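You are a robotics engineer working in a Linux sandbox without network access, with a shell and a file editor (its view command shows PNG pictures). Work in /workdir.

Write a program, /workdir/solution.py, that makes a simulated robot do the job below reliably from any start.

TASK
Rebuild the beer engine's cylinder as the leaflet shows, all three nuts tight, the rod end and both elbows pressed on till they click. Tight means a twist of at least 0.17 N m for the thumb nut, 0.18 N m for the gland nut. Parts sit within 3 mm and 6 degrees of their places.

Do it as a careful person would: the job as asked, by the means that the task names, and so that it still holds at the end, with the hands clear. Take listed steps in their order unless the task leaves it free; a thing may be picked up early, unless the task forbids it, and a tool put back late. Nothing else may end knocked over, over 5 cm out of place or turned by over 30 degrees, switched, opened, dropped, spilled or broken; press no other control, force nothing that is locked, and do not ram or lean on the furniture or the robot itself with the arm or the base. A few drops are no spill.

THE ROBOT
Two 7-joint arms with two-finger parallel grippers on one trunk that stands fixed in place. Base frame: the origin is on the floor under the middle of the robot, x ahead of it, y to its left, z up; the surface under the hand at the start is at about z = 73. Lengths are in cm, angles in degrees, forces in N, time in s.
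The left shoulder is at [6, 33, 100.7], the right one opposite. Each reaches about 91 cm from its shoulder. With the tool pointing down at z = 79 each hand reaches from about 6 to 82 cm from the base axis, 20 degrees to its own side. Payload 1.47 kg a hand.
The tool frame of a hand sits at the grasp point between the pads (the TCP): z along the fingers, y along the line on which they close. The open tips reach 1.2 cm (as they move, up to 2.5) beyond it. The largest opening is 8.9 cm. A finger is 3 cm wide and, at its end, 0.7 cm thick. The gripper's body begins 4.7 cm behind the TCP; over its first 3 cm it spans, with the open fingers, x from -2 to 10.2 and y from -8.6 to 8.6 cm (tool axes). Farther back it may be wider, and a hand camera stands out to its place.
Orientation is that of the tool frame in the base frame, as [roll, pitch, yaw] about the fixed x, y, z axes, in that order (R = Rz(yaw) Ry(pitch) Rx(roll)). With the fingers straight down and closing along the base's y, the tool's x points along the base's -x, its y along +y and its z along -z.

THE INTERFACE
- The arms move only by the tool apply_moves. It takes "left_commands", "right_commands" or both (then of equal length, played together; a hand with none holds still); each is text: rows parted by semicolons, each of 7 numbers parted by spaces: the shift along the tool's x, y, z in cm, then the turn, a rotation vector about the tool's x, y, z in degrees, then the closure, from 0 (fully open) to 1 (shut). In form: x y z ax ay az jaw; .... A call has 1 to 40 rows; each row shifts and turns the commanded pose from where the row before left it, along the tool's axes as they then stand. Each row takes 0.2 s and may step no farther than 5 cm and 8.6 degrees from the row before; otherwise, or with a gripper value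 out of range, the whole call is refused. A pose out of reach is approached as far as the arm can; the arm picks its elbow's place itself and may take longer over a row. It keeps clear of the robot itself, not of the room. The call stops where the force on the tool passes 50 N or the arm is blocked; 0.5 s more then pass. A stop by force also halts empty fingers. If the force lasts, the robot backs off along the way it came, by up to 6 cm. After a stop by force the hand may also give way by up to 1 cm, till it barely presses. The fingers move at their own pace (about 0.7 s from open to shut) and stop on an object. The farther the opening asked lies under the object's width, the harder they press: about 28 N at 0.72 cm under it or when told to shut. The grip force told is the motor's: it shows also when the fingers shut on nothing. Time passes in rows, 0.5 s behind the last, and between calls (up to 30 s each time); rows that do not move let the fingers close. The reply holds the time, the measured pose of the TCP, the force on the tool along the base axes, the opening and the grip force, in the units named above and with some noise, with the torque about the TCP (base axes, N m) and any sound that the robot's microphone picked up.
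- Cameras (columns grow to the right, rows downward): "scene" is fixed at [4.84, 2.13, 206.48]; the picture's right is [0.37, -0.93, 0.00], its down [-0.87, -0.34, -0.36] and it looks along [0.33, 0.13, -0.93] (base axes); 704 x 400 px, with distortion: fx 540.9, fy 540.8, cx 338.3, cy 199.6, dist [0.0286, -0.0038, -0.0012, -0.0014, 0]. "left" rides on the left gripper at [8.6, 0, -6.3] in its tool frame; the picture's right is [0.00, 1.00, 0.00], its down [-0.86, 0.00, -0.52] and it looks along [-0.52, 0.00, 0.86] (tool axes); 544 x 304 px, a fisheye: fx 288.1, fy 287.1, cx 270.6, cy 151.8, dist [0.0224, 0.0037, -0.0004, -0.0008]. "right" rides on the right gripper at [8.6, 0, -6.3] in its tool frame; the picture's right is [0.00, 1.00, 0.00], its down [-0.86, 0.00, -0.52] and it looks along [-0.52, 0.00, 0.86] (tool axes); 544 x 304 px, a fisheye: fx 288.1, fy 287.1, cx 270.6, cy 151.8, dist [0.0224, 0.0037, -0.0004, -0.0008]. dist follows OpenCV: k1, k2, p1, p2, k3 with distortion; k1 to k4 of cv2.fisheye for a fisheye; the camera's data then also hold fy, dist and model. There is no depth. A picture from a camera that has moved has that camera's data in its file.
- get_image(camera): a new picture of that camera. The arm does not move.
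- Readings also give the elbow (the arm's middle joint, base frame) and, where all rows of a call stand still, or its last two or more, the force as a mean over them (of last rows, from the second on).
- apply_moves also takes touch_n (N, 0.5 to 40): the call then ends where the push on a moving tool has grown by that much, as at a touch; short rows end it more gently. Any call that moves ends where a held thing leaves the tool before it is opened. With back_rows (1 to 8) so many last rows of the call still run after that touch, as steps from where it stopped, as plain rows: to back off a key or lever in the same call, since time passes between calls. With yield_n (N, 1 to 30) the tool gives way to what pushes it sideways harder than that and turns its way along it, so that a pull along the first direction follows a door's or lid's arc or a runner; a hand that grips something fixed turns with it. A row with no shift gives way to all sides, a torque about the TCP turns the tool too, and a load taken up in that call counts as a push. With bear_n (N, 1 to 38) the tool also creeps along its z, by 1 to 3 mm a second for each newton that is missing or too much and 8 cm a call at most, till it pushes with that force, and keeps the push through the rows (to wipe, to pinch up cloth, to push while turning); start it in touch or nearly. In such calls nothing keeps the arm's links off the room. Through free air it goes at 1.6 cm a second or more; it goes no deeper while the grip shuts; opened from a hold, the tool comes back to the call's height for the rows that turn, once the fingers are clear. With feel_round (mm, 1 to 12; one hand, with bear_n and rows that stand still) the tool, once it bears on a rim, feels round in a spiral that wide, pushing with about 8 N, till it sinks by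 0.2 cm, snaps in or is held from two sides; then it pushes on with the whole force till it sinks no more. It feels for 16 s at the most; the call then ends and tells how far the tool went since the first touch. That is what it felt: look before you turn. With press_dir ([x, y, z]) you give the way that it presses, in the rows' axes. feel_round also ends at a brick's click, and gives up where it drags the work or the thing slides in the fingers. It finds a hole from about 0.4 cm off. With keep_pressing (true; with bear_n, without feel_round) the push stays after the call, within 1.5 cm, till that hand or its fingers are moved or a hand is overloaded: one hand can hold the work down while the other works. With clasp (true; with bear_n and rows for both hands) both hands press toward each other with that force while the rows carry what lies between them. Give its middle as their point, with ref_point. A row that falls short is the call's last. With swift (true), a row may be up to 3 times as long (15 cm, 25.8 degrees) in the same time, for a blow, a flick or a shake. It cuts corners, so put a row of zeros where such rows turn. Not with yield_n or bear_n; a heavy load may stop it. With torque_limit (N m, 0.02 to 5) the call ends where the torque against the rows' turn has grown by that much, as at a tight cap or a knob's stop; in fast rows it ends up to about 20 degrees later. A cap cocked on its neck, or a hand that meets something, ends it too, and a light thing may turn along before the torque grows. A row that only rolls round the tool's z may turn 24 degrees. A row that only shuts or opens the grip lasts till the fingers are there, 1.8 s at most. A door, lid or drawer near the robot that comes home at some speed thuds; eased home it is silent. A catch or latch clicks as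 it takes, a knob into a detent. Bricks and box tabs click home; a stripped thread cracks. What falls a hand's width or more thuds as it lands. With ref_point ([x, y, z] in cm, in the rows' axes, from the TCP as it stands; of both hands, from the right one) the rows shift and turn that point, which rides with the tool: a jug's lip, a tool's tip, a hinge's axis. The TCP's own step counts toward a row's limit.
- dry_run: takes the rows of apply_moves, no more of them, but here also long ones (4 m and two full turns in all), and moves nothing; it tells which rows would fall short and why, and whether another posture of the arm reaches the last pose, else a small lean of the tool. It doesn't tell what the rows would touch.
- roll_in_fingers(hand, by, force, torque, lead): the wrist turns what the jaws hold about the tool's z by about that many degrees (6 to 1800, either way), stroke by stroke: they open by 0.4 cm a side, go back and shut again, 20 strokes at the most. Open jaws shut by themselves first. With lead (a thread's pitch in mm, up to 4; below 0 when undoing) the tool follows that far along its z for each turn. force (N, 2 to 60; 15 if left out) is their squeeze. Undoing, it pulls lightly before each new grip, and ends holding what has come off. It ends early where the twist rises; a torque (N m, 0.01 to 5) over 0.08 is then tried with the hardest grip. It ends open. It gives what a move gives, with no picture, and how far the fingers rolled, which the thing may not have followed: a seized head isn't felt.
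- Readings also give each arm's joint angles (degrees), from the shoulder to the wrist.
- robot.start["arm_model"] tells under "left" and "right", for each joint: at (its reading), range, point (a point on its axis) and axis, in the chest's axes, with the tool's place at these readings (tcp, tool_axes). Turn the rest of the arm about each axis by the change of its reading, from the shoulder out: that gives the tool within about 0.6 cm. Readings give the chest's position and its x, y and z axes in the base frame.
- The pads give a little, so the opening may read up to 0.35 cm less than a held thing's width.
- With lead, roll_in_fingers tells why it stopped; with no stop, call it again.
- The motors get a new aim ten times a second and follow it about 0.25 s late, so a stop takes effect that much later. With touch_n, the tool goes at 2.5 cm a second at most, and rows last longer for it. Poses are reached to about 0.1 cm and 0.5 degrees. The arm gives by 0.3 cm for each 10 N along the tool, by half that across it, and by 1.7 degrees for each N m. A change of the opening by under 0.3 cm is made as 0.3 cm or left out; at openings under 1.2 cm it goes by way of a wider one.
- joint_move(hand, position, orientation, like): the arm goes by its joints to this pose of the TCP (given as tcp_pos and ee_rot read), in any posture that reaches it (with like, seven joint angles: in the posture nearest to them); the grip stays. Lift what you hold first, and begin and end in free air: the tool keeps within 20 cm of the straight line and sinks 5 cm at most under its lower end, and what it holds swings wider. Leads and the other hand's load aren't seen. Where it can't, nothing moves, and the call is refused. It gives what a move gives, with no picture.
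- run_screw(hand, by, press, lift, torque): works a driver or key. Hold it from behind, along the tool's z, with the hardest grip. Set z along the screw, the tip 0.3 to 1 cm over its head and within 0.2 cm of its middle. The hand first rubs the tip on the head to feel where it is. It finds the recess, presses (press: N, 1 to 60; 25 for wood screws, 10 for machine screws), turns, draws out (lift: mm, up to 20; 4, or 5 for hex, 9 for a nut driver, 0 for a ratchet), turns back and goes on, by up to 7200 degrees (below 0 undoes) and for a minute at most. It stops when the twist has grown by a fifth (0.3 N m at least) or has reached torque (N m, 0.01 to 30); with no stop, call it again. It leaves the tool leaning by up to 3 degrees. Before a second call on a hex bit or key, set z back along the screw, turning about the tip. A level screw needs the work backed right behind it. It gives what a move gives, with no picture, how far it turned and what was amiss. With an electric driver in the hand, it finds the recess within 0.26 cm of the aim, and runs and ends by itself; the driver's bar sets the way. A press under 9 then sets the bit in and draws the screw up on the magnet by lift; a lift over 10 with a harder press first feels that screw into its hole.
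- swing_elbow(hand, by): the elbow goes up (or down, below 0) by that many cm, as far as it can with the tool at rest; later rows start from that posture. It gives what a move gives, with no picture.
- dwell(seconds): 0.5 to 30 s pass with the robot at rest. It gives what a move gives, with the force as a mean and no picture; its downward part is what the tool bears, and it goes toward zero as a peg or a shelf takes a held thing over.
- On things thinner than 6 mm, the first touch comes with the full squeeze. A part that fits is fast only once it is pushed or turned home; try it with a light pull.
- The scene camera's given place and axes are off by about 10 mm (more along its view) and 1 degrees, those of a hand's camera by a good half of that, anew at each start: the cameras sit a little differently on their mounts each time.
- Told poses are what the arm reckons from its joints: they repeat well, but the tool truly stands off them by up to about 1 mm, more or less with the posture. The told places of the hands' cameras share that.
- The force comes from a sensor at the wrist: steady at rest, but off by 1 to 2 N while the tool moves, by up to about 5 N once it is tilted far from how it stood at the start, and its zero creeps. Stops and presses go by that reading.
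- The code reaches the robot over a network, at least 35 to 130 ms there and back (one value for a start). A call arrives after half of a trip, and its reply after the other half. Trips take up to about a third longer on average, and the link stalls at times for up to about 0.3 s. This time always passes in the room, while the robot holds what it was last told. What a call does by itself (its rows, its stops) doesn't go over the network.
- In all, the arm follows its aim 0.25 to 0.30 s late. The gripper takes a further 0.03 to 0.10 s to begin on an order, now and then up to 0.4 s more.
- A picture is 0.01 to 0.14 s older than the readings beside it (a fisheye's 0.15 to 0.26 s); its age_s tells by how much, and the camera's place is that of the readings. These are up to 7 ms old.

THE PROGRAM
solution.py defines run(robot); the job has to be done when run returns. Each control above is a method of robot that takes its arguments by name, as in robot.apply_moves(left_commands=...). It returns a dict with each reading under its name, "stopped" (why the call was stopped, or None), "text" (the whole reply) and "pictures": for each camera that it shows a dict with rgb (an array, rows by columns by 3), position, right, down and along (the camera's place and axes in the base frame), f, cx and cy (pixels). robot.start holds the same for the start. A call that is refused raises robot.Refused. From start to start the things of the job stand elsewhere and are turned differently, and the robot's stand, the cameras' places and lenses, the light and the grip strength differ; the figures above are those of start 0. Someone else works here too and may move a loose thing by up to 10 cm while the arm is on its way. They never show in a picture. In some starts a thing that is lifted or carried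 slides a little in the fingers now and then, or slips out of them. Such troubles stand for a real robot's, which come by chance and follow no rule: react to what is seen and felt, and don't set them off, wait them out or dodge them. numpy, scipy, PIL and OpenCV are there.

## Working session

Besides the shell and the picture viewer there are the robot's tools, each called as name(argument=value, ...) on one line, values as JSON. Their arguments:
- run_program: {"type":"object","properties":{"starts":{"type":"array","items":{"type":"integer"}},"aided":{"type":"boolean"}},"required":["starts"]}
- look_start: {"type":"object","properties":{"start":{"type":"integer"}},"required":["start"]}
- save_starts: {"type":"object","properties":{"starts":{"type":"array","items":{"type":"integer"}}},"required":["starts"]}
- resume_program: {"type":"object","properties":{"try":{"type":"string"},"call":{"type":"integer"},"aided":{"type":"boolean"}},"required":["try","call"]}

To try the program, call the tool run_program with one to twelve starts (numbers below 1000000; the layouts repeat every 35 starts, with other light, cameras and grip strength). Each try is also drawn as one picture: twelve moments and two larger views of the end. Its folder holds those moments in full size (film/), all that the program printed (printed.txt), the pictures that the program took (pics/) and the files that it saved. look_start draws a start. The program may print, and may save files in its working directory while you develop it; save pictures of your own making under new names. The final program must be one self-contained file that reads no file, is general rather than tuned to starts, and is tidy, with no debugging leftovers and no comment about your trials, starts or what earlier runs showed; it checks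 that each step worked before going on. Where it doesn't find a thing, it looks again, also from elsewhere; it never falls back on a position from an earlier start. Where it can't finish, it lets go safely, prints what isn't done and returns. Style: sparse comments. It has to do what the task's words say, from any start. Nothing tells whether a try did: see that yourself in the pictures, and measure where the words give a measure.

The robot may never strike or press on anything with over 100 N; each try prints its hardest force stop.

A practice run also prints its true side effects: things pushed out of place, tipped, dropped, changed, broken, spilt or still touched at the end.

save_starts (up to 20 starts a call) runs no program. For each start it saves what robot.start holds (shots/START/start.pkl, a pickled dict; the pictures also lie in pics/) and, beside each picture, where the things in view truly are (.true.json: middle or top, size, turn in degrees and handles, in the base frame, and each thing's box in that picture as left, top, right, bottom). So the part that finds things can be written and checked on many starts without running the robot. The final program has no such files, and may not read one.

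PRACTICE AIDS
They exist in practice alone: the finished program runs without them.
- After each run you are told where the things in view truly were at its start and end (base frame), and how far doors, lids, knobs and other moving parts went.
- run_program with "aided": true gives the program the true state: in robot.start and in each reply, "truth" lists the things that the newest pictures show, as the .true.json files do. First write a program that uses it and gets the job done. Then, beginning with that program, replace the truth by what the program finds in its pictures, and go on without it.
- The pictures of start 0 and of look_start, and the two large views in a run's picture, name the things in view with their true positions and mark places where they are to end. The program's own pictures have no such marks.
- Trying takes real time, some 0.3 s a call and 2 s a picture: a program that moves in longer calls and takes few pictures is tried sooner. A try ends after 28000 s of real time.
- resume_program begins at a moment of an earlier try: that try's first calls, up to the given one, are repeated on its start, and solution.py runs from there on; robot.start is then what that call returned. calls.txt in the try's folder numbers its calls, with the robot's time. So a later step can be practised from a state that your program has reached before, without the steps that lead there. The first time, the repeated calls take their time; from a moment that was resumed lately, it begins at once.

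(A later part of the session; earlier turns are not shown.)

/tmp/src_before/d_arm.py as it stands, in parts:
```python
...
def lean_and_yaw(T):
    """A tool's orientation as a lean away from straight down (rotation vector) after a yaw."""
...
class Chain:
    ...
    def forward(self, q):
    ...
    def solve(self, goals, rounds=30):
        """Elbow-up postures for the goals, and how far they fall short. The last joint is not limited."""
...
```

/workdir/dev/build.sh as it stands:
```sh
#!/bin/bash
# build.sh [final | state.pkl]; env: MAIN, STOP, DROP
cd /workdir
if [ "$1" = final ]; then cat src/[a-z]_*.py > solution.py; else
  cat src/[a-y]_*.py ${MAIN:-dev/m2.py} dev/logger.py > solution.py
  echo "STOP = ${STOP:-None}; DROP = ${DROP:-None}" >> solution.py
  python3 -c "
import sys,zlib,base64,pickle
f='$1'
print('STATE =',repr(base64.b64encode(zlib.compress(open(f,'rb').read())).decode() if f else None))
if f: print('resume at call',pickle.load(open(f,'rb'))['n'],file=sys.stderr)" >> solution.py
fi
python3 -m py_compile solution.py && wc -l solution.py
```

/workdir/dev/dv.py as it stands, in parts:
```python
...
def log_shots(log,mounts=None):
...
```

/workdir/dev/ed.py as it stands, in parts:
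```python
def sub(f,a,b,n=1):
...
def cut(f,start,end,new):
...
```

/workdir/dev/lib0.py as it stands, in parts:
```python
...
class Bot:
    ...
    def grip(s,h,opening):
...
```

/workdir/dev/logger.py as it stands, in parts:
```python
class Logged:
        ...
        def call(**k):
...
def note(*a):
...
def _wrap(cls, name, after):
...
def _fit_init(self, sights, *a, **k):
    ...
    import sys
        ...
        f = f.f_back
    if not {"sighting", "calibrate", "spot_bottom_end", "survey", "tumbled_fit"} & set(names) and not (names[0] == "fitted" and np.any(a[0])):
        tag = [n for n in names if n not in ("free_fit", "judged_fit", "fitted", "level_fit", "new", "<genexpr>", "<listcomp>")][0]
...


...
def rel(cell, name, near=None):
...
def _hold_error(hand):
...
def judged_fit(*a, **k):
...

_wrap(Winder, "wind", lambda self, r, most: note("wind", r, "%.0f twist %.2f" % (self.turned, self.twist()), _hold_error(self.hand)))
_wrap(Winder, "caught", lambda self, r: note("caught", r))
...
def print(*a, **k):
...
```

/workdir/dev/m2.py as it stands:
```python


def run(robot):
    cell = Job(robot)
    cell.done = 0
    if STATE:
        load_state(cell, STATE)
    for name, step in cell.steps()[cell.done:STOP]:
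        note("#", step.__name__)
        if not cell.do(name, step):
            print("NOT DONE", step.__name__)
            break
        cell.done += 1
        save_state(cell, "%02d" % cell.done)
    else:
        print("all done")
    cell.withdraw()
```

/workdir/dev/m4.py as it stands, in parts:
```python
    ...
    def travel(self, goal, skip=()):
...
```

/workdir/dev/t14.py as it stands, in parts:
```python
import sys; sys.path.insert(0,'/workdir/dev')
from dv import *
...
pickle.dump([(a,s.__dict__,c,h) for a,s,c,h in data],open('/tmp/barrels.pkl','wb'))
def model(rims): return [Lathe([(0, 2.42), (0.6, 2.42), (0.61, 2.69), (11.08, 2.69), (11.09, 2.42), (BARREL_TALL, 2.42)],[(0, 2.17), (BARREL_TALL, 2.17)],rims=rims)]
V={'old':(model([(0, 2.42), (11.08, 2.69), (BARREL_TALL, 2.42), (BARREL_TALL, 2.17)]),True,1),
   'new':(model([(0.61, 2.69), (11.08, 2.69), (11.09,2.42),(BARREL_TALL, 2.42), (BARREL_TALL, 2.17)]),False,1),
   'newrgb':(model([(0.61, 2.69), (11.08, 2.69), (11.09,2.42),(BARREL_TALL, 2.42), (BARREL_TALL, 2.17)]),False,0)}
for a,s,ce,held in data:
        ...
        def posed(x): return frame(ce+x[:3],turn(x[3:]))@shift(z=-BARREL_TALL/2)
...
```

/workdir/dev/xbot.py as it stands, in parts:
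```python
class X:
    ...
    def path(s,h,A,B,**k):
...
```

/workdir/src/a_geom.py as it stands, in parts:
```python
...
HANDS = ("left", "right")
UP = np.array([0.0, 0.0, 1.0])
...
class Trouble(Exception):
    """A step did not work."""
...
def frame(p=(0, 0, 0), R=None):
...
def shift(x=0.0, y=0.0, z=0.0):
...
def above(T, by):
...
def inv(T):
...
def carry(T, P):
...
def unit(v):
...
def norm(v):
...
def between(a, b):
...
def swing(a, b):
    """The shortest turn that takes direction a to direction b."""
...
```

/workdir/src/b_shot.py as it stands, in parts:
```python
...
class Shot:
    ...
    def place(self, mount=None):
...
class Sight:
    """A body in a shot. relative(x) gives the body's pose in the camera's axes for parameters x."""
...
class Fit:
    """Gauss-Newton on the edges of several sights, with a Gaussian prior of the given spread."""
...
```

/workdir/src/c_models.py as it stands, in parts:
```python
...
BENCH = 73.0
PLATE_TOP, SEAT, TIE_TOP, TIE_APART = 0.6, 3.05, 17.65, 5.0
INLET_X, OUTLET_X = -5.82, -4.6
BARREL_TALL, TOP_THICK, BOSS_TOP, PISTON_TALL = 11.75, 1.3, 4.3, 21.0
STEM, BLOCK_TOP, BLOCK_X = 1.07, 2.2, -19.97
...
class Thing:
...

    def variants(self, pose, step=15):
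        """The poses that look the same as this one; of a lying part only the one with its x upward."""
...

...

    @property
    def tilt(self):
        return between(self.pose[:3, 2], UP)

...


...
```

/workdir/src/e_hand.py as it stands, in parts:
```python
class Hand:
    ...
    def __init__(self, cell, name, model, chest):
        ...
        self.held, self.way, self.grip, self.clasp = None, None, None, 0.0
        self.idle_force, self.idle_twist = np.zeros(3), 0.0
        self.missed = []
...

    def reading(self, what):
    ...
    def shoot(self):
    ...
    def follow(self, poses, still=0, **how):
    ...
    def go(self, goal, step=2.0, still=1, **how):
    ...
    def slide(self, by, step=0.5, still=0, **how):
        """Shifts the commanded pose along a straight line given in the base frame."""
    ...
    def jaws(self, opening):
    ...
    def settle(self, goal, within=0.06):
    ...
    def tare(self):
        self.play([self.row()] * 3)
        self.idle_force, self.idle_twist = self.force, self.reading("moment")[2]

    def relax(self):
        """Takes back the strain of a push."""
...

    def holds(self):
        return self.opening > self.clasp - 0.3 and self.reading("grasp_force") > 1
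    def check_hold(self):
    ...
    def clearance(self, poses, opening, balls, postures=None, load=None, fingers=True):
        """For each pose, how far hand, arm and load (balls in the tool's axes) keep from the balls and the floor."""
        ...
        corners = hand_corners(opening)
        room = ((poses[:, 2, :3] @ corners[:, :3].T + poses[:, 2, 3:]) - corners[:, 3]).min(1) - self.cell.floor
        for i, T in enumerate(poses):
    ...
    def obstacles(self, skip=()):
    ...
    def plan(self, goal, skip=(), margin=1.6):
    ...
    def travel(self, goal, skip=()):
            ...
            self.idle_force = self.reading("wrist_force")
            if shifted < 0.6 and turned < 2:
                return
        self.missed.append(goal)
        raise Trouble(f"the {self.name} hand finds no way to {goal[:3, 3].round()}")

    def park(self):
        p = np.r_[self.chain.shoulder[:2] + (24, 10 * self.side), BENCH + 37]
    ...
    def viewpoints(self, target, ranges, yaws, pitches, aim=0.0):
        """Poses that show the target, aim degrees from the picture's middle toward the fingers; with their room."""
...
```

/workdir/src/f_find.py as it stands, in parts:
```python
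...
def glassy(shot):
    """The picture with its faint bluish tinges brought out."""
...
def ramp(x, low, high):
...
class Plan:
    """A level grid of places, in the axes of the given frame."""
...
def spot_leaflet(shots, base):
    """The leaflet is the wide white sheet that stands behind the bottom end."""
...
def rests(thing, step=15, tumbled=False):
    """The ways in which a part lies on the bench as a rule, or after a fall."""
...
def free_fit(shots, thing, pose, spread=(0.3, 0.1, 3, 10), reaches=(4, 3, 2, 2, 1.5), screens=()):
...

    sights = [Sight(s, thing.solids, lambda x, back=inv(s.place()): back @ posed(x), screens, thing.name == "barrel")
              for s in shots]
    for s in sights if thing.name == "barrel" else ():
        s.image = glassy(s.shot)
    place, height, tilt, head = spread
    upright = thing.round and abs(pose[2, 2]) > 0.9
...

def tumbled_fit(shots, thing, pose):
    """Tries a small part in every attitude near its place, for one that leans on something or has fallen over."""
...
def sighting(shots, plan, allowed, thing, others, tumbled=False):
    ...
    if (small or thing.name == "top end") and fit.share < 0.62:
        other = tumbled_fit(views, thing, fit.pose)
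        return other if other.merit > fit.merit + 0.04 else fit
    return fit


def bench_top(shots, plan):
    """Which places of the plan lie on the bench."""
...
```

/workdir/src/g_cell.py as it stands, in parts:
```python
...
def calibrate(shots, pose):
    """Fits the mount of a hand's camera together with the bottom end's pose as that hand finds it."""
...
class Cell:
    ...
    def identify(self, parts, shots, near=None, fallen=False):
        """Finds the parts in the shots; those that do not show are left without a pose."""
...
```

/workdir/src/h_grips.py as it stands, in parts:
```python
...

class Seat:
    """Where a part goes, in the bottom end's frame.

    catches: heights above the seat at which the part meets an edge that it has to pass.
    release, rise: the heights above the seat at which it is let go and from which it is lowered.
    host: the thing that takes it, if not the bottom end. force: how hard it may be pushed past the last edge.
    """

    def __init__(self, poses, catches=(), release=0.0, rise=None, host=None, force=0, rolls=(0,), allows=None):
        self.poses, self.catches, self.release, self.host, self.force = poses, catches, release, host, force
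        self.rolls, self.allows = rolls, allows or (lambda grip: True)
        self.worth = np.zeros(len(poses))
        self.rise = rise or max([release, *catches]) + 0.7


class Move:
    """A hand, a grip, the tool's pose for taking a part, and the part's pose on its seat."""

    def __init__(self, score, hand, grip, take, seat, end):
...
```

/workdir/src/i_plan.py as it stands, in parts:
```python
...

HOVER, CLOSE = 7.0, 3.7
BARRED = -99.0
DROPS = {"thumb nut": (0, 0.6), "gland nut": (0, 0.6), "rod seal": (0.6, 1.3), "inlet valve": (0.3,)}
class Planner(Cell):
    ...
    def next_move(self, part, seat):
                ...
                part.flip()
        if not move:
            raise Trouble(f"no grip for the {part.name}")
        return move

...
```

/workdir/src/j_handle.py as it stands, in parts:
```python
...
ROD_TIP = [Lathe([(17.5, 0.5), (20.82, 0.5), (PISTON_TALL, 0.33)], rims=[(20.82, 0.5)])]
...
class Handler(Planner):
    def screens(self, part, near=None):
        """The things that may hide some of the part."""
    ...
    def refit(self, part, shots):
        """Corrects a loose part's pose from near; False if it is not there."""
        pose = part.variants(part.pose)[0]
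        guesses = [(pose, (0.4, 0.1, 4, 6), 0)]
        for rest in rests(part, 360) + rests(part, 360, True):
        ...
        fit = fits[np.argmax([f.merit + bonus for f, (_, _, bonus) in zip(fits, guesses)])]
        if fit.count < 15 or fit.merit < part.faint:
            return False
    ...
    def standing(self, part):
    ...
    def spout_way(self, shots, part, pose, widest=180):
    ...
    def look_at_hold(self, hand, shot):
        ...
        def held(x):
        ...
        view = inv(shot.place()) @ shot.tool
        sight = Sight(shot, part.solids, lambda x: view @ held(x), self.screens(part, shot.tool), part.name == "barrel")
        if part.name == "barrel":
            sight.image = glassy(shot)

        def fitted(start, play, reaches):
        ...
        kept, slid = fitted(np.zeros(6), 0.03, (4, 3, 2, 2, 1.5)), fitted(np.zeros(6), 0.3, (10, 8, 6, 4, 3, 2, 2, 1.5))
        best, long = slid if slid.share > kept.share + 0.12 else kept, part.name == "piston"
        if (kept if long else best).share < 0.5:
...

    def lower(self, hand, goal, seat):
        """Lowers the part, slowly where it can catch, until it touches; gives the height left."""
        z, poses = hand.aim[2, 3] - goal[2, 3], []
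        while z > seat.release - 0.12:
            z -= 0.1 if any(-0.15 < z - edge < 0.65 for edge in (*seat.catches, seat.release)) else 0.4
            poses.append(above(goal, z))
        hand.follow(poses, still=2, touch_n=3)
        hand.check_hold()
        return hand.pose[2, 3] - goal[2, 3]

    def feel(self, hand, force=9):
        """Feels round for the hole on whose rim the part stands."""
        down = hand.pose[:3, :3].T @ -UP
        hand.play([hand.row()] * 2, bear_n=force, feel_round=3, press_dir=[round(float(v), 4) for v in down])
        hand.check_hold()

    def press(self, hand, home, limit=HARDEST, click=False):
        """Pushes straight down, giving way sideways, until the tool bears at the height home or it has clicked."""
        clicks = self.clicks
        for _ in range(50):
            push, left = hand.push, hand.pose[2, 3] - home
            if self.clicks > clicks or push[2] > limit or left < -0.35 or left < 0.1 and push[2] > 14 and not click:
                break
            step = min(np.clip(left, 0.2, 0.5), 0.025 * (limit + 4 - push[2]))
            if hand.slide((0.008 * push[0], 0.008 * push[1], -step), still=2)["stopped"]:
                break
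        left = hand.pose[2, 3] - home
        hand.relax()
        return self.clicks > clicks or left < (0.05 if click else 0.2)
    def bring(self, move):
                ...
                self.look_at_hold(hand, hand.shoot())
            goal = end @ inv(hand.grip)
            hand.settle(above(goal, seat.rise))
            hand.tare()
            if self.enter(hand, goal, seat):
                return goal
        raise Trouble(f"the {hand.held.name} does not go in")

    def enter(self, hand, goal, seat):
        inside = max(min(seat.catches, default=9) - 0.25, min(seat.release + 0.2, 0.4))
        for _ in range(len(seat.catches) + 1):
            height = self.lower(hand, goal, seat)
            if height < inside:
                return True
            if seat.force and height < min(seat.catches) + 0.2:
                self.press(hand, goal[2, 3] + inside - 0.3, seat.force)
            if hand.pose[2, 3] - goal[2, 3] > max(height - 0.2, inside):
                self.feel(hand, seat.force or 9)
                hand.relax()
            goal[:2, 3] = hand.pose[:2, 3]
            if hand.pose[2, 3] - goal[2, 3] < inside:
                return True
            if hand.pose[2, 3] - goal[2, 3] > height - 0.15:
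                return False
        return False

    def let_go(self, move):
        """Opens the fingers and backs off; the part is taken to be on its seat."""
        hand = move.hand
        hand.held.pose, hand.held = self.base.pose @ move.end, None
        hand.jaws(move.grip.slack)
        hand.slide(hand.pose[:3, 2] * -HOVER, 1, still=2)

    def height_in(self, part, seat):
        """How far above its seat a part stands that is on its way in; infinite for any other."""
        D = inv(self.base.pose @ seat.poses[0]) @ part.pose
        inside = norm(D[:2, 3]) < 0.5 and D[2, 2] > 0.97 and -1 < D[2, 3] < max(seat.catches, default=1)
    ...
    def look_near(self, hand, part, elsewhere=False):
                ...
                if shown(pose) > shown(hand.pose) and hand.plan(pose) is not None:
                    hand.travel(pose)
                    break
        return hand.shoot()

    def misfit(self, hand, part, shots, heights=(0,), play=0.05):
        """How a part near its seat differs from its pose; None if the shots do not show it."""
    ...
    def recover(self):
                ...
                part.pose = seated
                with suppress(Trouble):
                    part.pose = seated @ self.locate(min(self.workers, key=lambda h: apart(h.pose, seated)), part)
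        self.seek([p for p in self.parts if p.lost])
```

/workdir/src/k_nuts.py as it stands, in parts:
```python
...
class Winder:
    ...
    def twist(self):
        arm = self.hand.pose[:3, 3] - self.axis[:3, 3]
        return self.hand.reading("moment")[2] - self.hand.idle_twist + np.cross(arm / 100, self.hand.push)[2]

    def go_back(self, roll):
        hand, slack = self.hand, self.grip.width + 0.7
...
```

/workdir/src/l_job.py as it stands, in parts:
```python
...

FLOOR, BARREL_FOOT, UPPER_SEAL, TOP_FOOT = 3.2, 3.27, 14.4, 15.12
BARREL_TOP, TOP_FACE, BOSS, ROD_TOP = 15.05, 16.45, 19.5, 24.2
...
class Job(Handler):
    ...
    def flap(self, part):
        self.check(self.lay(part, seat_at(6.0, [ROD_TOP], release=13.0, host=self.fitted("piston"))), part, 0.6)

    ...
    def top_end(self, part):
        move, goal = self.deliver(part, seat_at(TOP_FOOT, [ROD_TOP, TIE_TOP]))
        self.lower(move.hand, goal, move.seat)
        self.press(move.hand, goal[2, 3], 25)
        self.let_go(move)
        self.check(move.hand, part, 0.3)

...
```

```bash
cd /workdir && grep -v "  fit" runs/029_start71/notes.txt | cut -c1-300
```

```text
[3]   ~ left hand out of reach, approached as far as the arm can: row 1
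[3] swing [  62.7    5.6  -40.6  103.9    3.7   71.7 -129.5] [  62.7    5.5  -40.6  103.9    3.7   71.7 -129.5] 0.9 s (0.024494897427832462, 0.09999999999999377)
[6]   ~ left hand out of reach, approached as far as the arm can: row 1
[6] swing [  43.3   24.9  -45.8   81.8   36.7   87.5 -110.5] [  36.3   22.3  -35.5   82.1   32.2   85.5 -108.1] 1.1 s (0.11045361017186918, 0.1637302316613552)
[7] joint [  36.3   22.3  -35.5   82.1   32.2   85.5 -108.1] [   8.75   18.93    0.     83.18   19.99   81.04 -100.84] [   9.4   19.1   -0.6   82.8   20.1   81.5 -100.8] 1.5 s (0.1714642819948199, 0.34701981616817235) 8.88
[16]   ~ left hand out of reach, approached as far as the arm can: row 1
[16] swing [ 46.2  20.6 -29.4  84.  -10.3  78.8  94.6] [ 46.2  20.6 -29.4  84.  -10.3  78.8  94.6] 0.9 s (0.010000000000009862, 0.09999999999999298)
[17] joint [ 46.2  20.6 -29.4  84.  -10.3  78.8  94.6] [ 22.85  18.57   0.    83.59 -20.14  80.78 100.79] [ 23.4  18.5  -0.6  83.7 -20.2  80.6 100.8] 1.4 s (0.06000000000000926, 0.22360677504514048) 8.88
[37]   ~ right hand out of reach, approached as far as the arm can: row 1
[37] swing [ 77.6  42.9 -45.3  65.    7.6  60.6  46.7] [ 63.3  37.  -19.7  64.9 -13.1  61.1  56.4] 1.3 s (0.044721359550008874, 0.09999999999999401)
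[52]   ~ right hand out of reach, approached as far as the arm can: row 1
[52] swing [ 49.4  33.2 -25.4  72.9  -9.3  55.5  49.9] [ 49.4  33.2 -25.4  72.9  -9.3  55.5  49.9] 0.9 s (0.009999999999990692, 0.0)
[53] joint [ 49.4  33.2 -25.4  72.9  -9.3  55.5  49.9] [ 32.13  31.28   0.    72.09 -25.97  58.39  58.09] [ 32.6  31.3  -0.5  72.1 -26.   58.3  58.3] 1.4 s (0.11045361017187265, 0.223606775045133) 8.88
[56]   ~ right hand out of reach, approached as far as the arm can: row 1
[56] swing [ 20.8 -48.3 -25.2 129.  -18.4  96.5 -68.6] [  3.1 -43.7 -15.7 129.6 -10.7  93.3 -78.9] 1.2 s (0.04690415759822833, 0.10000000000000006)
[60]   ~ left hand out of reach, approached as far as the arm can: row 1
[60] swing [-19.3  -8.4  25.9 117.6  -2.6  61.9  36.5] [-19.3  -8.4  25.9 117.6  -2.5  61.9  36.5] 1.0 s (0.0, 0.0)
[61] joint [-19.3  -8.4  25.9 117.6  -2.5  61.9  36.5] [  8.31  -7.45   0.   117.47  -6.98  62.28  39.97] [  7.5  -7.5   0.7 117.6  -6.8  62.2  39.8] 1.4 s (0.022360679775004163, 0.09999999999999287) 8.88
[74]   ~ left hand out of reach, approached as far as the arm can: row 1
[74] swing [  5.   42.7 -35.   56.5  11.6  70.   35.4] [  4.6  42.6 -34.2  56.4  11.   70.   35.6] 1.3 s (0.009999999999999936, 0.09999999999999175)
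[75] joint [  4.6  42.6 -34.2  56.4  11.   70.   35.6] [-13.53  38.86   0.    56.4  -14.21  70.29  46.15] [-12.9  38.9  -1.2  56.2 -13.4  70.5  46. ] 1.5 s (0.08774964387392101, 0.3162277298936394) 8.88
[76] !! real 136 cpu 22
```

```bash
cd /workdir && cat dev/ed.py; head -40 dev/t13.py; grep -l "identify" dev/t*.py; mkdir -p dev/keep/v29 && cp src/*.py dev/keep/v29/
```

```text
def sub(f,a,b,n=1):
    f=f if '/' in f else __import__('glob').glob(f'/workdir/src/{f}_*.py')[0]
    s=open(f).read(); assert s.count(a)>=1,(f,a); open(f,'w').write(s.replace(a,b) if n==0 else s.replace(a,b,n))
def cut(f,start,end,new):
    f=f if '/' in f else __import__('glob').glob(f'/workdir/src/{f}_*.py')[0]
    a=open(f).read(); i=a.index(start); j=a.index(end,i) if end else len(a); open(f,'w').write(a[:i]+new+a[j:])
import sys; sys.path.insert(0,'dev')
from dv import *
M=pickle.load(open('/tmp/M0.pkl','rb'))
ims=[]
shots=[old_shot('runs/005_start0',n,M['left'],'left') for n in('barrel_0','barrel_1')]
th=Thing('barrel'); f=free_fit(shots,th,shift(51,47.3,73),(0.3,.1,.3,0),(5,4,3,2,2)); print(f.pose[:3,3],f.shares)
for s in shots:
    sg=Sight(s,th.solids,lambda x:inv(s.place())@f.pose,clear=True)
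    ims.append(draw([sg],None,sc=620,dots=False))
    s.rgb=np.clip((glassy(s)-100)*3+70,0,255).astype(np.uint8)
    ims.append(draw([sg],None,sc=620,dots=False)); ims.append(draw([sg],None,sc=620))
tile(ims)
shots,base,truth,sc=survey_data(35)
for h in HANDS:
    m=[s for s in shots if s.cam==h]; f=calibrate(m,base); print(f.x.round(2),np.round(f.shares,2))
```

```bash
cd /workdir && cat > /tmp/e.py <<'E'
import sys; sys.path.insert(0,'/workdir/dev')
from ed import *
# barrel model
sub('c','''                     [(0, 2.17), (BARREL_TALL, 2.17)],
                     rims=[(0, 2.42), (11.08, 2.69), (BARREL_TALL, 2.42), (BARREL_TALL, 2.17)])],''','''                     [(0, 2.17), (BARREL_TALL, 2.17)])],''')
sub('c','''    def variants(self, pose, step=15):''','''    def sight(self, shot, relative, screens=()):
        sight = Sight(shot, self.solids, relative, screens)
        if self.name == "barrel":
            sight.image = glassy(shot)
        return sight

    def variants(self, pose, step=15):''')
sub('f','''    sights = [Sight(s, thing.solids, lambda x, back=inv(s.place()): back @ posed(x), screens, thing.name == "barrel")
              for s in shots]
    for s in sights if thing.name == "barrel" else ():
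        s.image = glassy(s.shot)
''','''    sights = [thing.sight(s, lambda x, back=inv(s.place()): back @ posed(x), screens) for s in shots]
''')
sub('j','''        sight = Sight(shot, part.solids, lambda x: view @ held(x), self.screens(part, shot.tool), part.name == "barrel")
        if part.name == "barrel":
            sight.image = glassy(shot)
''','''        sight = part.sight(shot, lambda x: view @ held(x), self.screens(part, shot.tool))
''')
sub('j','''slid if slid.share > kept.share + 0.12 else kept, part.name == "piston"''','''slid if slid.share > kept.share + 0.12 else kept, part.name in ("piston", "barrel")''')
# resting fit
sub('f','''def tumbled_fit(shots, thing, pose):''','''def resting_fit(shots, thing, pose, **how):
    """Fits a loose part; a pose in which it rests on the bench is preferred to one that is nearly so."""
    pose, centre = thing.variants(pose)[0], carry(pose, thing.middle)
    fits = [judged_fit(shots, thing, pose, (0.4, 0.1, 4, 6), **how)]
    balls = thing.balls(fits[0].pose)
    sunk = max(BENCH - (balls[:, 2] - balls[:, 3]).min(), 0)
    fits[0].pose, worths = above(fits[0].pose, sunk), [fits[0].merit - 0.07 - 2 * max(sunk - 0.1, 0)]
    for rest in rests(thing, 360) + rests(thing, 360, True):
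        up, rise = pose[:3, :3] @ rest[2, :3], BENCH + carry(rest, thing.middle)[2] - centre[2]
        if between(up, UP) < 14 and rise > -0.35:
            level = frame(centre + rise * UP, swing(up, UP)) @ frame(-centre) @ pose
            fits.append(judged_fit(shots, thing, level, (0.4, 0.03, 0.2 if abs(pose[2, 2]) > 0.9 else 1, 5), **how))
            worths.append(fits[-1].merit)
    return fits[np.argmax(worths)]


def tumbled_fit(shots, thing, pose):''')
sub('f','''        other = tumbled_fit(views, thing, fit.pose)
        return other if other.merit > fit.merit + 0.04 else fit
    return fit
''','''        other = tumbled_fit(views, thing, fit.pose)
        fit = other if other.merit > fit.merit + 0.04 else fit
    fit.pose = resting_fit(views, thing, fit.pose).pose
    return fit
''')
cut('j','''        pose = part.variants(part.pose)[0]
        guesses = [(pose''','''        if fit.count < 15 or fit.merit < part.faint:''','''        how = dict(reaches=(9, 7, 5, 4, 3, 2, 2, 1.5), screens=self.screens(part))
        if self.standing(part):
            fit = judged_fit(shots, part, self.spout_way(shots, part, part.pose), (0.1, 0.03, 1.5, 8), **how)
        else:
            fit = resting_fit(shots, part, part.pose, **how)
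''')
# posture
sub('e','''            if shifted < 0.6 and turned < 2:
                return
''','''            if shifted < 0.6 and turned < 2:
                return self.straighten(goal)
''')
sub('e','''    def park(self):''','''    def straighten(self, goal):
        """Brings the elbow back up where the posture has drifted, if the empty hand has room to sway."""
        now = self.reading("joint angles")
        if self.held or abs(now[2]) < 20:
            return
        like = self.chain.solve([self.pose])[0][0]
        postures = np.linspace(now, like, 9)
        poses = self.chain.forward(postures)[0]
        room = min(self.clearance(poses, self.opening, self.obstacles(), postures).min(), poses[:, 2, 3].min() - 3.2 - self.floor())
        if room > 1 and abs(like[6]) < 168 and abs(like[6] - now[6]) < 120:
            with suppress(self.cell.robot.Refused):
                self.cell.call("joint_move", hand=self.name, position=self.reading("tcp_pos").tolist(),
                               orientation=self.reading("ee_rot").tolist(), like=like.tolist())
                self.aim = self.pose
                self.go(goal, still=2)

    def park(self):'''.replace('self.floor()','self.cell.floor'))
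sub('e','''self.idle_force, self.idle_twist = np.zeros(3), 0.0''','''self.idle_force, self.idle_moment = np.zeros(3), np.zeros(3)''')
sub('e','''self.idle_force, self.idle_twist = self.force, self.reading("moment")[2]''','''self.idle_force, self.idle_moment = self.force, self.reading("moment")''')
sub('e','''    @property
    def other(self):''','''    def moment(self, point):
        """The torque of the push about a point."""
        return self.reading("moment") - self.idle_moment + np.cross((self.pose[:3, 3] - point) / 100, self.push)

    @property
    def other(self):''')
cut('k','''        arm = self.hand.pose[:3, 3]''','''    def go_back''','''        return self.hand.moment(self.axis[:3, 3])[2]

''')
sub('g','''                hand.travel(pose)
                return [hand.shoot()]''','''                with suppress(Trouble):
                    hand.travel(pose)
                return [hand.shoot()]''')
sub('i','''        if not move:
            raise Trouble(f"no grip for the {part.name}")''','''        if not move:
            part.lost = True
            raise Trouble(f"no grip for the {part.name}")''')
# seats
cut('h','''class Seat:''','''class Move:''','''class Seat:
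    """Where a part goes, in the bottom end's frame.

    catches: heights above the seat at which the part meets an edge that it has to pass.
    release, rise: the heights above the seat at which it is let go and from which it is lowered.
    host: the thing that takes it, if not the bottom end. force: how hard it may be pushed past the last edge.
    aside: how far the topmost edge stands off the seat's axis. rolls: the turns that the part has to make there.
    """

    def __init__(self, poses, catches=(), release=0.0, rise=None, host=None, force=0, aside=None, rolls=(0,), allows=None):
        self.poses, self.catches, self.release, self.host, self.force = poses, catches, release, host, force
        self.aside, self.rolls, self.allows = aside, rolls, allows or (lambda grip: True)
        self.worth = np.zeros(len(poses))
        self.rise = rise or max([release, *catches]) + 0.7
        self.inside = release + 0.3 if release > 5 else max(min(catches, default=9) - 0.25, min(release + 0.2, 0.4))


''')
cut('j','''    def lower(self, hand, goal, seat):''','''    def feel(self''','''    def lower(self, hand, goal, seat):
        """Lowers the part, slowly where it can catch, until it touches; gives the height left."""
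        z, poses = hand.aim[2, 3] - goal[2, 3], []
        aside, top = (hand.aim - goal)[:3, 3] * (1, 1, 0), min(z, max(seat.catches, default=z) - 1.5)
        while z > seat.release - 0.12:
            z -= 0.1 if any(-0.15 < z - edge < 0.65 for edge in (*seat.catches, seat.release)) else 0.4
            poses.append(frame(z * UP + aside * ramp(z, top - 3, top)) @ goal)
        hand.follow(poses, still=2, touch_n=3)
        hand.check_hold()
        return hand.pose[2, 3] - goal[2, 3]

    def sidestep(self, hand, goal):
        """Bears lightly on the rim that a wide part has met and steps away from it; False if it bears all round."""
        for _ in range(6):
            if hand.push[2] < 4:
                hand.slide(-0.07 * UP, still=3)
        lever = 100 * np.cross(UP, hand.moment((hand.pose @ hand.grip)[:3, 3])) / max(hand.push[2], 1)
        if hand.push[2] < 4:
            return True
        if norm(lever) < 0.8:
            return False
        goal[:3, 3] -= 0.13 * unit(lever)
        hand.go(above(goal, hand.aim[2, 3] - goal[2, 3] + 0.6), 0.3)
        hand.tare()
        return True

''')
cut('j','''        clicks = self.clicks
        for _ in range(50):''','''        left = hand.pose[2, 3] - home
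        hand.relax()''','''        clicks, firm = self.clicks, 14
        for _ in range(50):
            push, left = hand.push, hand.pose[2, 3] - home
            if self.clicks > clicks or push[2] > limit or left < -0.5 or left < 0.1 and push[2] > firm and not click:
                break
            step = min(np.clip(left, 0.2, 0.5), 0.025 * (limit + 4 - push[2]))
            if hand.slide((0.008 * push[0], 0.008 * push[1], -step), still=2)["stopped"]:
                break
            if hand.pose[2, 3] - home < left - 0.12:
                firm = max(firm, hand.push[2] + 10)
''')
cut('j','''            goal = end @ inv(hand.grip)
            hand.settle''','''    def let_go(self, move):''','''            goal = end @ inv(hand.grip)
            aside = np.zeros(3) if seat.aside is None else hand.base[:3, :3] @ seat.aside
            hand.settle(frame(aside + seat.rise * UP) @ goal)
            hand.tare()
            if self.enter(hand, goal, seat):
                return goal
        raise Trouble(f"the {hand.held.name} does not go in")

    def enter(self, hand, goal, seat):
        """Lowers the part past all catches and feels for the way where it meets one; False if it stays out or tips."""
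        wide, searched = hand.held.name in ("barrel", "piston"), False
        for _ in range(7 if wide else len(seat.catches) + 1):
            height = self.lower(hand, goal, seat)
            if height < seat.inside or hand.held.name == "piston flap":
                break
            searched = True
            if wide and self.sidestep(hand, goal):
                continue
            if seat.force and height < min(seat.catches) + 0.2:
                self.press(hand, goal[2, 3] + seat.inside - 0.3, seat.force)
            if hand.pose[2, 3] - goal[2, 3] > max(height - 0.2, seat.inside):
                self.feel(hand, seat.force or 9)
                hand.relax()
            if seat.aside is None or height < max(seat.catches) - 1.5:
                goal[:2, 3] = hand.pose[:2, 3]
            if hand.pose[2, 3] - goal[2, 3] > max(height - 0.15, seat.inside):
                return False
        if hand.pose[2, 3] - goal[2, 3] > seat.inside:
            return False
        axis = hand.grip[:3, 2]
        if searched:
            self.look_at_hold(hand, hand.shoot())
        return between(hand.grip[:3, 2], axis) < (3 if wide else 10)

''')
sub('j','''        hand.jaws(move.grip.slack)
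        hand.slide(hand.pose[:3, 2] * -HOVER, 1, still=2)
''','''        hand.jaws(move.grip.slack)
        hand.back_off()
''')
sub('e','''    def holds(self):''','''    def back_off(self, by=HOVER):
        """Draws the empty fingers back; where they catch, they open wider."""
        goal = self.aim @ shift(z=-by)
        for _ in range(3):
            if not self.go(goal, 0.5, still=2, touch_n=6)["stopped"]:
                break
            self.relax()
            self.jaws(self.asked + 0.6)

    def holds(self):''')
sub('i','''HOVER, CLOSE = 7.0, 3.7
''','')
sub('a','''GIVE = ''','''HOVER, CLOSE = 7.0, 3.7
GIVE = ''')
sub('j','''    def misfit(self''','''    def rod_tip(self, piston):
        """Looks how the piston leans in the barrel; gives how far its rod's tip stands off the axis."""
        tip = carry(self.base.pose, (0, 0, FLOOR + PISTON_TALL))
        hand = min(self.workers, key=lambda h: norm(h.pose[:3, 3] - tip))
        hand.other.park()
        shots, yaw = [], lean_and_yaw(hand.pose)[1]
        for _ in range(2):
            views = hand.viewpoints(tip, (13, 16), yaw + np.arange(-160, 181, 20), (-15, 0, 15))
            views.sort(key=lambda v: v[0][0] / 8 + abs(abs(v[0][1] - yaw) - 80 * len(shots)) / 60 - v[2])
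            pose = next((pose for _, pose, _ in views[:5] if hand.plan(pose) is not None), None)
            if pose is not None:
                hand.travel(pose)
                shots, yaw = shots + [hand.shoot()], lean_and_yaw(pose)[1]

        def leaning(x):
            return shift(z=FLOOR) @ frame(R=swing(UP, (x[0], x[1], PISTON_TALL)))

        sights = [Sight(s, ROD_TIP, lambda x, view=inv(s.place()) @ self.look_at_seat(hand, s, None): view @ leaning(x))
                  for s in shots]
        fits = [Fit(sights, x, (0.3, 0.3)) for x in product((0.01, -0.4, 0.4, -0.8, 0.8), repeat=2) if shots]
        fit = max(fits, key=lambda f: f.share - 0.05 * norm(f.x), default=None)
        if fit is None or fit.share < 0.35:
            raise Trouble("the piston rod is not to be seen")
        piston.pose = self.base.pose @ leaning(fit.x)
        return np.r_[fit.x, 0]

    def misfit(self''')
sub('l','''FLOOR, BARREL_FOOT, UPPER_SEAL, TOP_FOOT = 3.2, 3.27, 14.4, 15.12''','''BARREL_FOOT, UPPER_SEAL, TOP_FOOT = 3.27, 14.4, 15.12''')
sub('c','''PLATE_TOP, SEAT, TIE_TOP, TIE_APART = 0.6, 3.05, 17.65, 5.0''','''SEAT, FLOOR, TIE_TOP, TIE_APART = 3.05, 3.2, 17.65, 5.0''')
sub('l','''        self.check(self.lay(part, seat_at(6.0, [ROD_TOP], release=13.0, host=self.fitted("piston"))), part, 0.6)''',
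'''        seat = seat_at(6.0, [ROD_TOP], release=13.0, aside=self.rod_tip(self.fitted("piston")))
        self.check(self.lay(part, seat), part, 0.6)''')
sub('l','''        move, goal = self.deliver(part, seat_at(TOP_FOOT, [ROD_TOP, TIE_TOP]))
        self.lower(move.hand, goal, move.seat)
        self.press(move.hand, goal[2, 3], 25)
        self.let_go(move)
        self.check(move.hand, part, 0.3)''','''        piston = self.fitted("piston")
        move, goal = self.deliver(part, seat_at(TOP_FOOT, [ROD_TOP, TIE_TOP], aside=self.rod_tip(piston)))
        piston.pose = self.base.pose @ shift(z=FLOOR)
        self.press(move.hand, goal[2, 3], 25)
        self.let_go(move)
        self.check(move.hand, part, 0.3)''')
sub('/workdir/dev/logger.py','''_wrap(Winder, "wind"''','''_wrap(Handler, "sidestep", lambda self, r, hand, goal: note("sidestep", r, goal[:2, 3], _hold_error(hand)))
_wrap(Handler, "rod_tip", lambda self, r, piston: note("tip", r, rel(self, "piston", piston.centre)))
_wrap(Winder, "wind"''')
sub('/workdir/dev/logger.py','''"survey", "tumbled_fit"}''','''"survey", "tumbled_fit", "rod_tip"}''')
E
python3 /tmp/e.py && grep -n "PLATE_TOP\|idle_twist\|clear=" src/*.py dev/logger.py; python3 - <<'E'
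import re
s=open('/workdir/dev/t14.py').read()
s=s.replace("'newrgb':(model([(0.61, 2.69), (11.08, 2.69), (11.09,2.42),(BARREL_TALL, 2.42), (BARREL_TALL, 2.17)]),False,0)","'full':(model(None),False,1)").replace("'old':(model([(0, 2.42), (11.08, 2.69), (BARREL_TALL, 2.42), (BARREL_TALL, 2.17)]),True,1),","")
open('/workdir/dev/t14.py','w').write(s)
E
python3 dev/t14.py; ls runs | grep -E "start(3[5-9]|4[0-7]|7[0-9]|8[01])" | tr '\n' ' '; cat dev/t12.py | head -40
```

```text
src/b_shot.py:105:    def __init__(self, shot, solids, relative, screens=(), clear=False, masked=True):
src/g_cell.py:22:    sights += [Sight(s, FINGER_EDGES, lambda x, s=s: inv(s.place(x[:6])) @ s.tool, clear=True, masked=False)
18
011_start35:57 0 new 0.67 [-0.09  0.02  0.03] t[-0.1 -0.1] | full 0.67 [-0.09  0.02  0.03] t[-0.  -0.1]
011_start35:63 1 new 0.57 [-0.07  0.06  0.01] t[-0. -0.] | full 0.57 [-0.07  0.06  0.01] t[-0. -0.]
011_start35:68 1 new 0.64 [0.04 0.14 0.01] t[-0.4  0.8] | full 0.63 [0.04 0.14 0.02] t[-0.4  0.8]
011_start35:84 0 new 0.69 [-0.03  0.13  0.05] t[-0.3 -0.3] | full 0.68 [-0.03  0.13  0.05] t[-0.3 -0.3]
014_start35:22 0 new 0.40 [ 0.01 -0.01  0.  ] t[ 0.3 -0.4] | full 0.45 [-0.01 -0.02 -0.02] t[ 0.3 -0.7]
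020_start35:24 0 new 0.32 [ 0.09 -0.03  0.  ] t[1.1 0.2] | full 0.32 [ 0.09 -0.03  0.  ] t[1.  0.2]
020_start35:40 1 new 0.34 [-0.09 -0.01 -0.  ] t[-0.9 -1.8] | full 0.32 [-0.01 -0.03  0.  ] t[-0.7 -0.9]
027_start71:134 0 new 0.68 [-0.03  0.13 -0.02] t[-0.1  0.2] | full 0.68 [-0.03  0.13 -0.03] t[-0.1  0.2]
027_start71:136 0 new 0.59 [-0.08  0.16 -0.  ] t[-0.1  0.4] | full 0.58 [-0.08  0.16 -0.  ] t[-0.1  0.4]
027_start71:142 1 new 0.58 [-0.15 -0.   -0.03] t[0.3 0. ] | full 0.58 [-0.15 -0.   -0.03] t[0.3 0. ]
027_start71:169 0 new 0.56 [0.04 0.07 0.01] t[-0.3  0.5] | full 0.55 [0.04 0.07 0.01] t[-0.3  0.4]
028_start72:96 0 new 0.71 [ 0.02 -0.04 -0.01] t[ 0. -0.] | full 0.68 [ 0.02 -0.04 -0.01] t[ 0. -0.]
028_start72:98 0 new 0.72 [ 0.   -0.04  0.01] t[-0.1 -0.2] | full 0.69 [ 0.   -0.04  0.01] t[-0.1 -0.2]
028_start72:104 1 new 0.56 [ 0.1  -0.01  0.01] t[-0.7 -0.4] | full 0.56 [ 0.1  -0.01  0.01] t[-0.7 -0.4]
028_start72:121 0 new 0.60 [ 0.06 -0.02 -0.02] t[-0.1 -0. ] | full 0.58 [ 0.06 -0.02 -0.02] t[-0.1 -0. ]
028_start81:112 0 new 0.62 [ 0.03 -0.04  0.01] t[0.1 0. ] | full 0.61 [ 0.03 -0.03  0.02] t[0.1 0.1]
028_start81:114 0 new 0.65 [-0.01 -0.02  0.01] t[-0.1  0. ] | full 0.62 [-0.01 -0.02  0.01] t[-0.1  0. ]
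028_start81:120 1 new 0.56 [-0.07  0.02  0.11] t[0.3 1.7] | full 0.57 [-0.07  0.02  0.11] t[0.3 1.7]
007_start35 008_start36 008_start37 008_start38 008_start39 008_start40 008_start41 008_start42 008_start43 008_start44 008_start45 008_start46 008_start47 009_start35 010_start35 011_start35 012_start35 013_start35 014_start35 015_start35 016_start35 017_start35 018_start35 019_start35 020_start35 021_start35 022_start35 023_start35 024_start70 024_start71 024_start72 024_start73 024_start74 024_start75 024_start76 024_start77 024_start78 024_start79 024_start80 024_start81 026_start71 026_start81 027_start71 027_start81 028_start71 028_start72 028_start81 029_start71 import sys; sys.path.insert(0,'dev')
from dv import *
ims=[]
for k in (47,36,41):
    shots,base,truth,sc=survey_data(k)
    c=[t for t in truth if t['name']=='cylinder barrel'][0]['centre']
    th=Thing('barrel'); pose=shift(c[0],c[1],73)
    for s in best_views(shots,carry(pose,th.core),8)[::2]:
        t=tones(s)
        for ch in (t[...,1]*700+80,t[...,0]*700+128):
            s.rgb=np.dstack([np.clip(ch,0,255).astype(np.uint8)]*3)
            ims.append(draw([Sight(s,th.solids,lambda x:inv(s.place())@pose,clear=True)],None,sc=235,dots=False))
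tile(ims)
```

```bash
cd /workdir && cat > dev/tsurvey.py <<'E'
import sys; sys.path.insert(0,'/workdir/dev')
from dv import *
FIX=pickle.load(open('/workdir/dev/keep/fix.pkl','rb'))
class R: pass
def load(d):
    k=int(d.split('start')[1]); log=pickle.load(open(d+'/log.pkl','rb'))[:45]
    f='/tmp/sv2_%s.pkl'%os.path.basename(d)
    n=len(log)
    for i,(name,kw,r) in enumerate(log):
        if name=='apply_moves' and isinstance(r,dict) and min(r['left_opening'],r['right_opening'])<8: n=i; break
    log=log[:n]
    if os.path.exists(f): mounts,base=pickle.load(open(f,'rb')); shots=log_shots(log,mounts)
    else:
        shots=log_shots(log); base=FIX[k%35].copy(); base[2,3]=73; mounts={'scene':np.zeros(6)}
        for h in HANDS:
            m=[s for s in shots if s.cam==h]
            if m: base=calibrate(m,base).pose; mounts[h]=m[0].mount
        pickle.dump((mounts,base),open(f,'wb')); shots=log_shots(log,mounts)
    truth={}
    for r in [log[0][2]]+[r for n,_,r in log if n=='get_image']:
        for t in r.get('truth') or []: truth[(t['name'],tuple(t['centre']))]=t
    r=R(); r.start=log[0][2]; c=Job(r); c.base.pose=base
    return c,[s for s in shots if s.cam!='scene'],list(truth.values())
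def test(d):
    c,shots,truth=load(d); t0=time.time()
    c.leaflet.pose = spot_leaflet(shots, c.base.pose).pose
    c.block.pose = c.base.pose@shift(BLOCK_X)
    c.plan = Plan(c.base.pose, (-36, 34), (-42, 58), 0.2); c.top = bench_top(shots, c.plan)
    c.identify(c.parts, shots); out=[]
    for p in c.parts:
        if p.pose is None: out.append(p.name+' LOST'); continue
        ts=[t for t in truth if t['name'].endswith(p.name)]
        if not ts: continue
        t=min(ts,key=lambda t:norm(t['centre']-p.centre)); e=p.centre-t['centre']
        lim=0.45 if 'elbow' in p.name or p.name=='top end' else 0.25
        if norm(e)>lim or (abs(p.tilt-t['tilt'])>4 and 'elbow' not in p.name): out.append('%s %s t%.0f/%d'%(p.name,e.round(2),p.tilt,t['tilt']))
    print(os.path.basename(d),'%.0fs'%(time.time()-t0),' | '.join(out),flush=True)
if __name__=='__main__':
    for pat in sys.argv[1:]:
        for d in sorted(glob.glob('/workdir/runs/'+pat)): test(d)
E
(python3 dev/tsurvey.py '008*' '028*' > /tmp/s1.txt 2>&1 &  python3 dev/tsurvey.py '024*' '029*' > /tmp/s2.txt 2>&1; wait); cat /tmp/s1.txt /tmp/s2.txt | cut -c1-260
```

```text
008_start36 13s 
008_start37 10s 
008_start38 13s 
008_start39 13s outlet elbow [-0.57 -0.1   0.7 ] t166/90
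008_start40 14s 
008_start41 14s 
008_start42 14s 
008_start43 13s 
008_start44 12s 
008_start45 15s barrel seal LOST
008_start46 12s 
008_start47 10s 
028_start71 14s 
028_start72 11s 
028_start81 13s 
024_start70 18s top end LOST | inlet elbow LOST | piston flap [-37.08  30.17   1.32] t80/0 | barrel seal LOST | barrel seal LOST | thumb nut LOST | thumb nut LOST | gland nut LOST | rod end LOST
024_start71 15s 
024_start72 13s 
024_start73 13s 
024_start74 15s outlet elbow LOST | piston flap LOST
024_start75 15s 
024_start76 15s rod seal [0.06 0.2  0.13] t9/0
024_start77 13s 
024_start78 15s 
024_start79 14s 
024_start80 13s 
024_start81 15s 
029_start71 14s 
```

```bash
cd /workdir && bash dev/build.sh
```

```text
2759 solution.py
```

run_program(starts=[71,72,81], aided=true)

```text
start 71: the program ran to its end; ended at 2881 s after 1818 calls; force stops 0; side effects: none; picture: runs/030_start71/film.png
truly, at the start (base frame, cm): inlet valve middle [44.7, 12.3, 74.4], turned -113.0 degrees; barrel seal middle [39.6, 33.7, 73.3], turned -111.0 degrees; barrel seal middle [44.5, 46.1, 73.3], turned -141.0 degrees; cylinder barrel middle [73.3, 16.9, 78.9], turned 74.0 degrees; piston middle [60.2, 34.0, 83.5], turned -117.0 degrees; piston flap middle [54.7, 48.2, 73.4], turned 40.0 degrees; top end middle [71.4, -4.7, 75.2], turned -89.0 degrees; rod seal middle [54.8, 40.1, 73.5], turned -126.0 degrees; thumb nut middle [53.8, 1.5, 73.9], turned 150.0 degrees; thumb nut middle [76.6, 10.4, 73.9], turned -164.0 degrees; gland nut middle [60.6, 0.8, 74.0], turned 48.0 degrees; rod end middle [46.1, 24.4, 73.9], turned 153.0 degrees; inlet elbow middle [57.9, -6.4, 73.7], turned 34.0 degrees; outlet elbow middle [44.8, 41.3, 73.7], turned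 155.0 degrees
truly, at the end (base frame, cm): barrel seal middle [60.8, 17.1, 76.5], turned 141.0 degrees; cylinder barrel middle [60.9, 17.0, 82.1], turned 29.0 degrees; piston middle [60.8, 17.0, 86.7], turned -131.0 degrees; piston flap middle [60.8, 17.0, 79.4], turned 24.0 degrees; top end middle [59.4, 17.0, 90.3], turned -91.0 degrees; thumb nut middle [60.8, 22.0, 90.4], turned -155.0 degrees; thumb nut middle [60.8, 12.0, 90.4], turned 140.0 degrees; gland nut middle [60.8, 17.0, 92.4], turned 52.0 degrees; rod end middle [60.8, 17.0, 97.8], turned -72.0 degrees; inlet elbow middle [54.3, 17.0, 76.8], turned -89.0 degrees; outlet elbow middle [55.5, 17.1, 90.1], turned -91.0 degrees; blue stopper middle [51.3, -53.5, 76.4], turned 90.0 degrees; red stopper middle [51.3, -59.5, 76.4], turned 90.0 degrees
second_nut: the thumb nut has left the fingers
tighten_both: the thumb nuts keep turning
all done
real 6929 cpu 78

start 72: the program ran to its end; ended at 2795 s after 1800 calls; force stops 0; side effects: none; picture: runs/030_start72/film.png
truly, at the start (base frame, cm): inlet valve middle [55.7, -53.2, 74.4], turned -31.0 degrees; barrel seal middle [68.4, -28.6, 73.3], turned -131.0 degrees; barrel seal middle [83.9, -29.0, 73.3], turned 157.0 degrees; cylinder barrel middle [67.7, -2.0, 78.9], turned 38.0 degrees; piston middle [58.6, -14.7, 83.5], turned -4.0 degrees; piston flap middle [66.1, -51.8, 73.4], turned 79.0 degrees; top end middle [39.6, -52.5, 75.2], turned -137.0 degrees; rod seal middle [60.5, -25.8, 73.5], turned 96.0 degrees; thumb nut middle [64.6, -58.1, 73.9], turned -115.0 degrees; thumb nut middle [34.0, -45.0, 73.9], turned -118.0 degrees; gland nut middle [55.7, -23.1, 74.0], turned -48.0 degrees; rod end middle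 [55.0, -61.4, 73.9], turned -92.0 degrees; inlet elbow middle [38.6, -36.8, 73.7], turned 166.0 degrees; outlet elbow middle [23.2, -45.6, 73.7], turned 4.0 degrees
truly, at the end (base frame, cm): inlet valve middle [58.6, -41.6, 76.3], turned 15.0 degrees; barrel seal middle [58.6, -41.5, 76.5], turned -90.0 degrees; barrel seal middle [58.6, -41.6, 87.7], turned -114.0 degrees; cylinder barrel middle [58.6, -41.6, 82.1], turned 22.0 degrees; piston middle [58.6, -41.6, 86.7], turned -38.0 degrees; piston flap middle [58.6, -41.6, 79.4], turned -4.0 degrees; top end middle [57.5, -40.6, 90.3], turned -135.0 degrees; rod seal middle [58.6, -41.7, 92.5], turned 86.0 degrees; thumb nut middle [62.1, -38.1, 90.4], turned 45.0 degrees; thumb nut middle [55.0, -45.1, 90.4], turned -143.0 degrees; gland nut middle [58.5, -41.7, 92.4], turned -86.0 degrees; rod end middle [58.6, -41.5, 97.8], turned -90.0 degrees; inlet elbow middle [53.9, -37.0, 76.8], turned -133.0 degrees; outlet elbow middle [54.8, -37.8, 90.1], turned -135.0 degrees
tighten_both: the thumb nuts keep turning
rod_end: the right hand was stopped on its way: stopped in row 21 (right hand): the arm was blocked; the commanded pose is now the measured one
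all done
real 7205 cpu 75

start 81: the program ran to its end; ended at 3494 s after 2199 calls; force stops 1, the hardest at 50 N; side effects: none; picture: runs/030_start81/film.png
truly, at the start (base frame, cm): inlet valve middle [58.1, 36.8, 74.4], turned 73.0 degrees; barrel seal middle [52.3, 14.9, 73.3], turned 146.0 degrees; barrel seal middle [56.9, 28.8, 73.3], turned -103.0 degrees; cylinder barrel middle [64.3, 20.2, 78.9], turned 161.0 degrees; piston middle [67.3, 36.1, 83.5], turned -77.0 degrees; piston flap middle [65.6, 28.1, 73.4], turned 8.0 degrees; top end middle [64.9, -12.7, 75.2], turned 126.0 degrees; rod seal middle [77.7, 40.3, 73.5], turned -87.0 degrees; thumb nut middle [52.5, -7.9, 73.9], turned 65.0 degrees; thumb nut middle [49.1, -19.4, 73.9], turned 109.0 degrees; gland nut middle [51.3, 4.5, 74.0], turned -133.0 degrees; rod end middle [44.0, -8.3, 73.9], turned -57.0 degrees; inlet elbow middle [51.1, 19.4, 73.7], turned -115.0 degrees; outlet elbow middle [44.8, -12.6, 73.7], turned -14.0 degrees
truly, at the end (base frame, cm): barrel seal middle [65.8, 7.1, 76.5], turned 57.0 degrees; piston middle [65.8, 7.1, 86.7], turned -109.0 degrees; top end middle [64.4, 7.0, 90.3], turned -91.0 degrees; thumb nut middle [65.8, 12.0, 90.4], turned 119.0 degrees; thumb nut middle [65.8, 2.0, 90.4], turned -33.0 degrees; gland nut middle [65.8, 7.0, 92.4], turned 24.0 degrees; rod end middle [65.8, 7.2, 97.8], turned -77.0 degrees; inlet elbow middle [59.2, 7.0, 76.8], turned -89.0 degrees; outlet elbow middle [60.5, 7.1, 90.1], turned -92.0 degrees
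barrel: the barrel has left the fingers
barrel: the barrel does not go in
barrel: the barrel has left the fingers
barrel: the barrel has left the fingers
all done
real 8553 cpu 121
```

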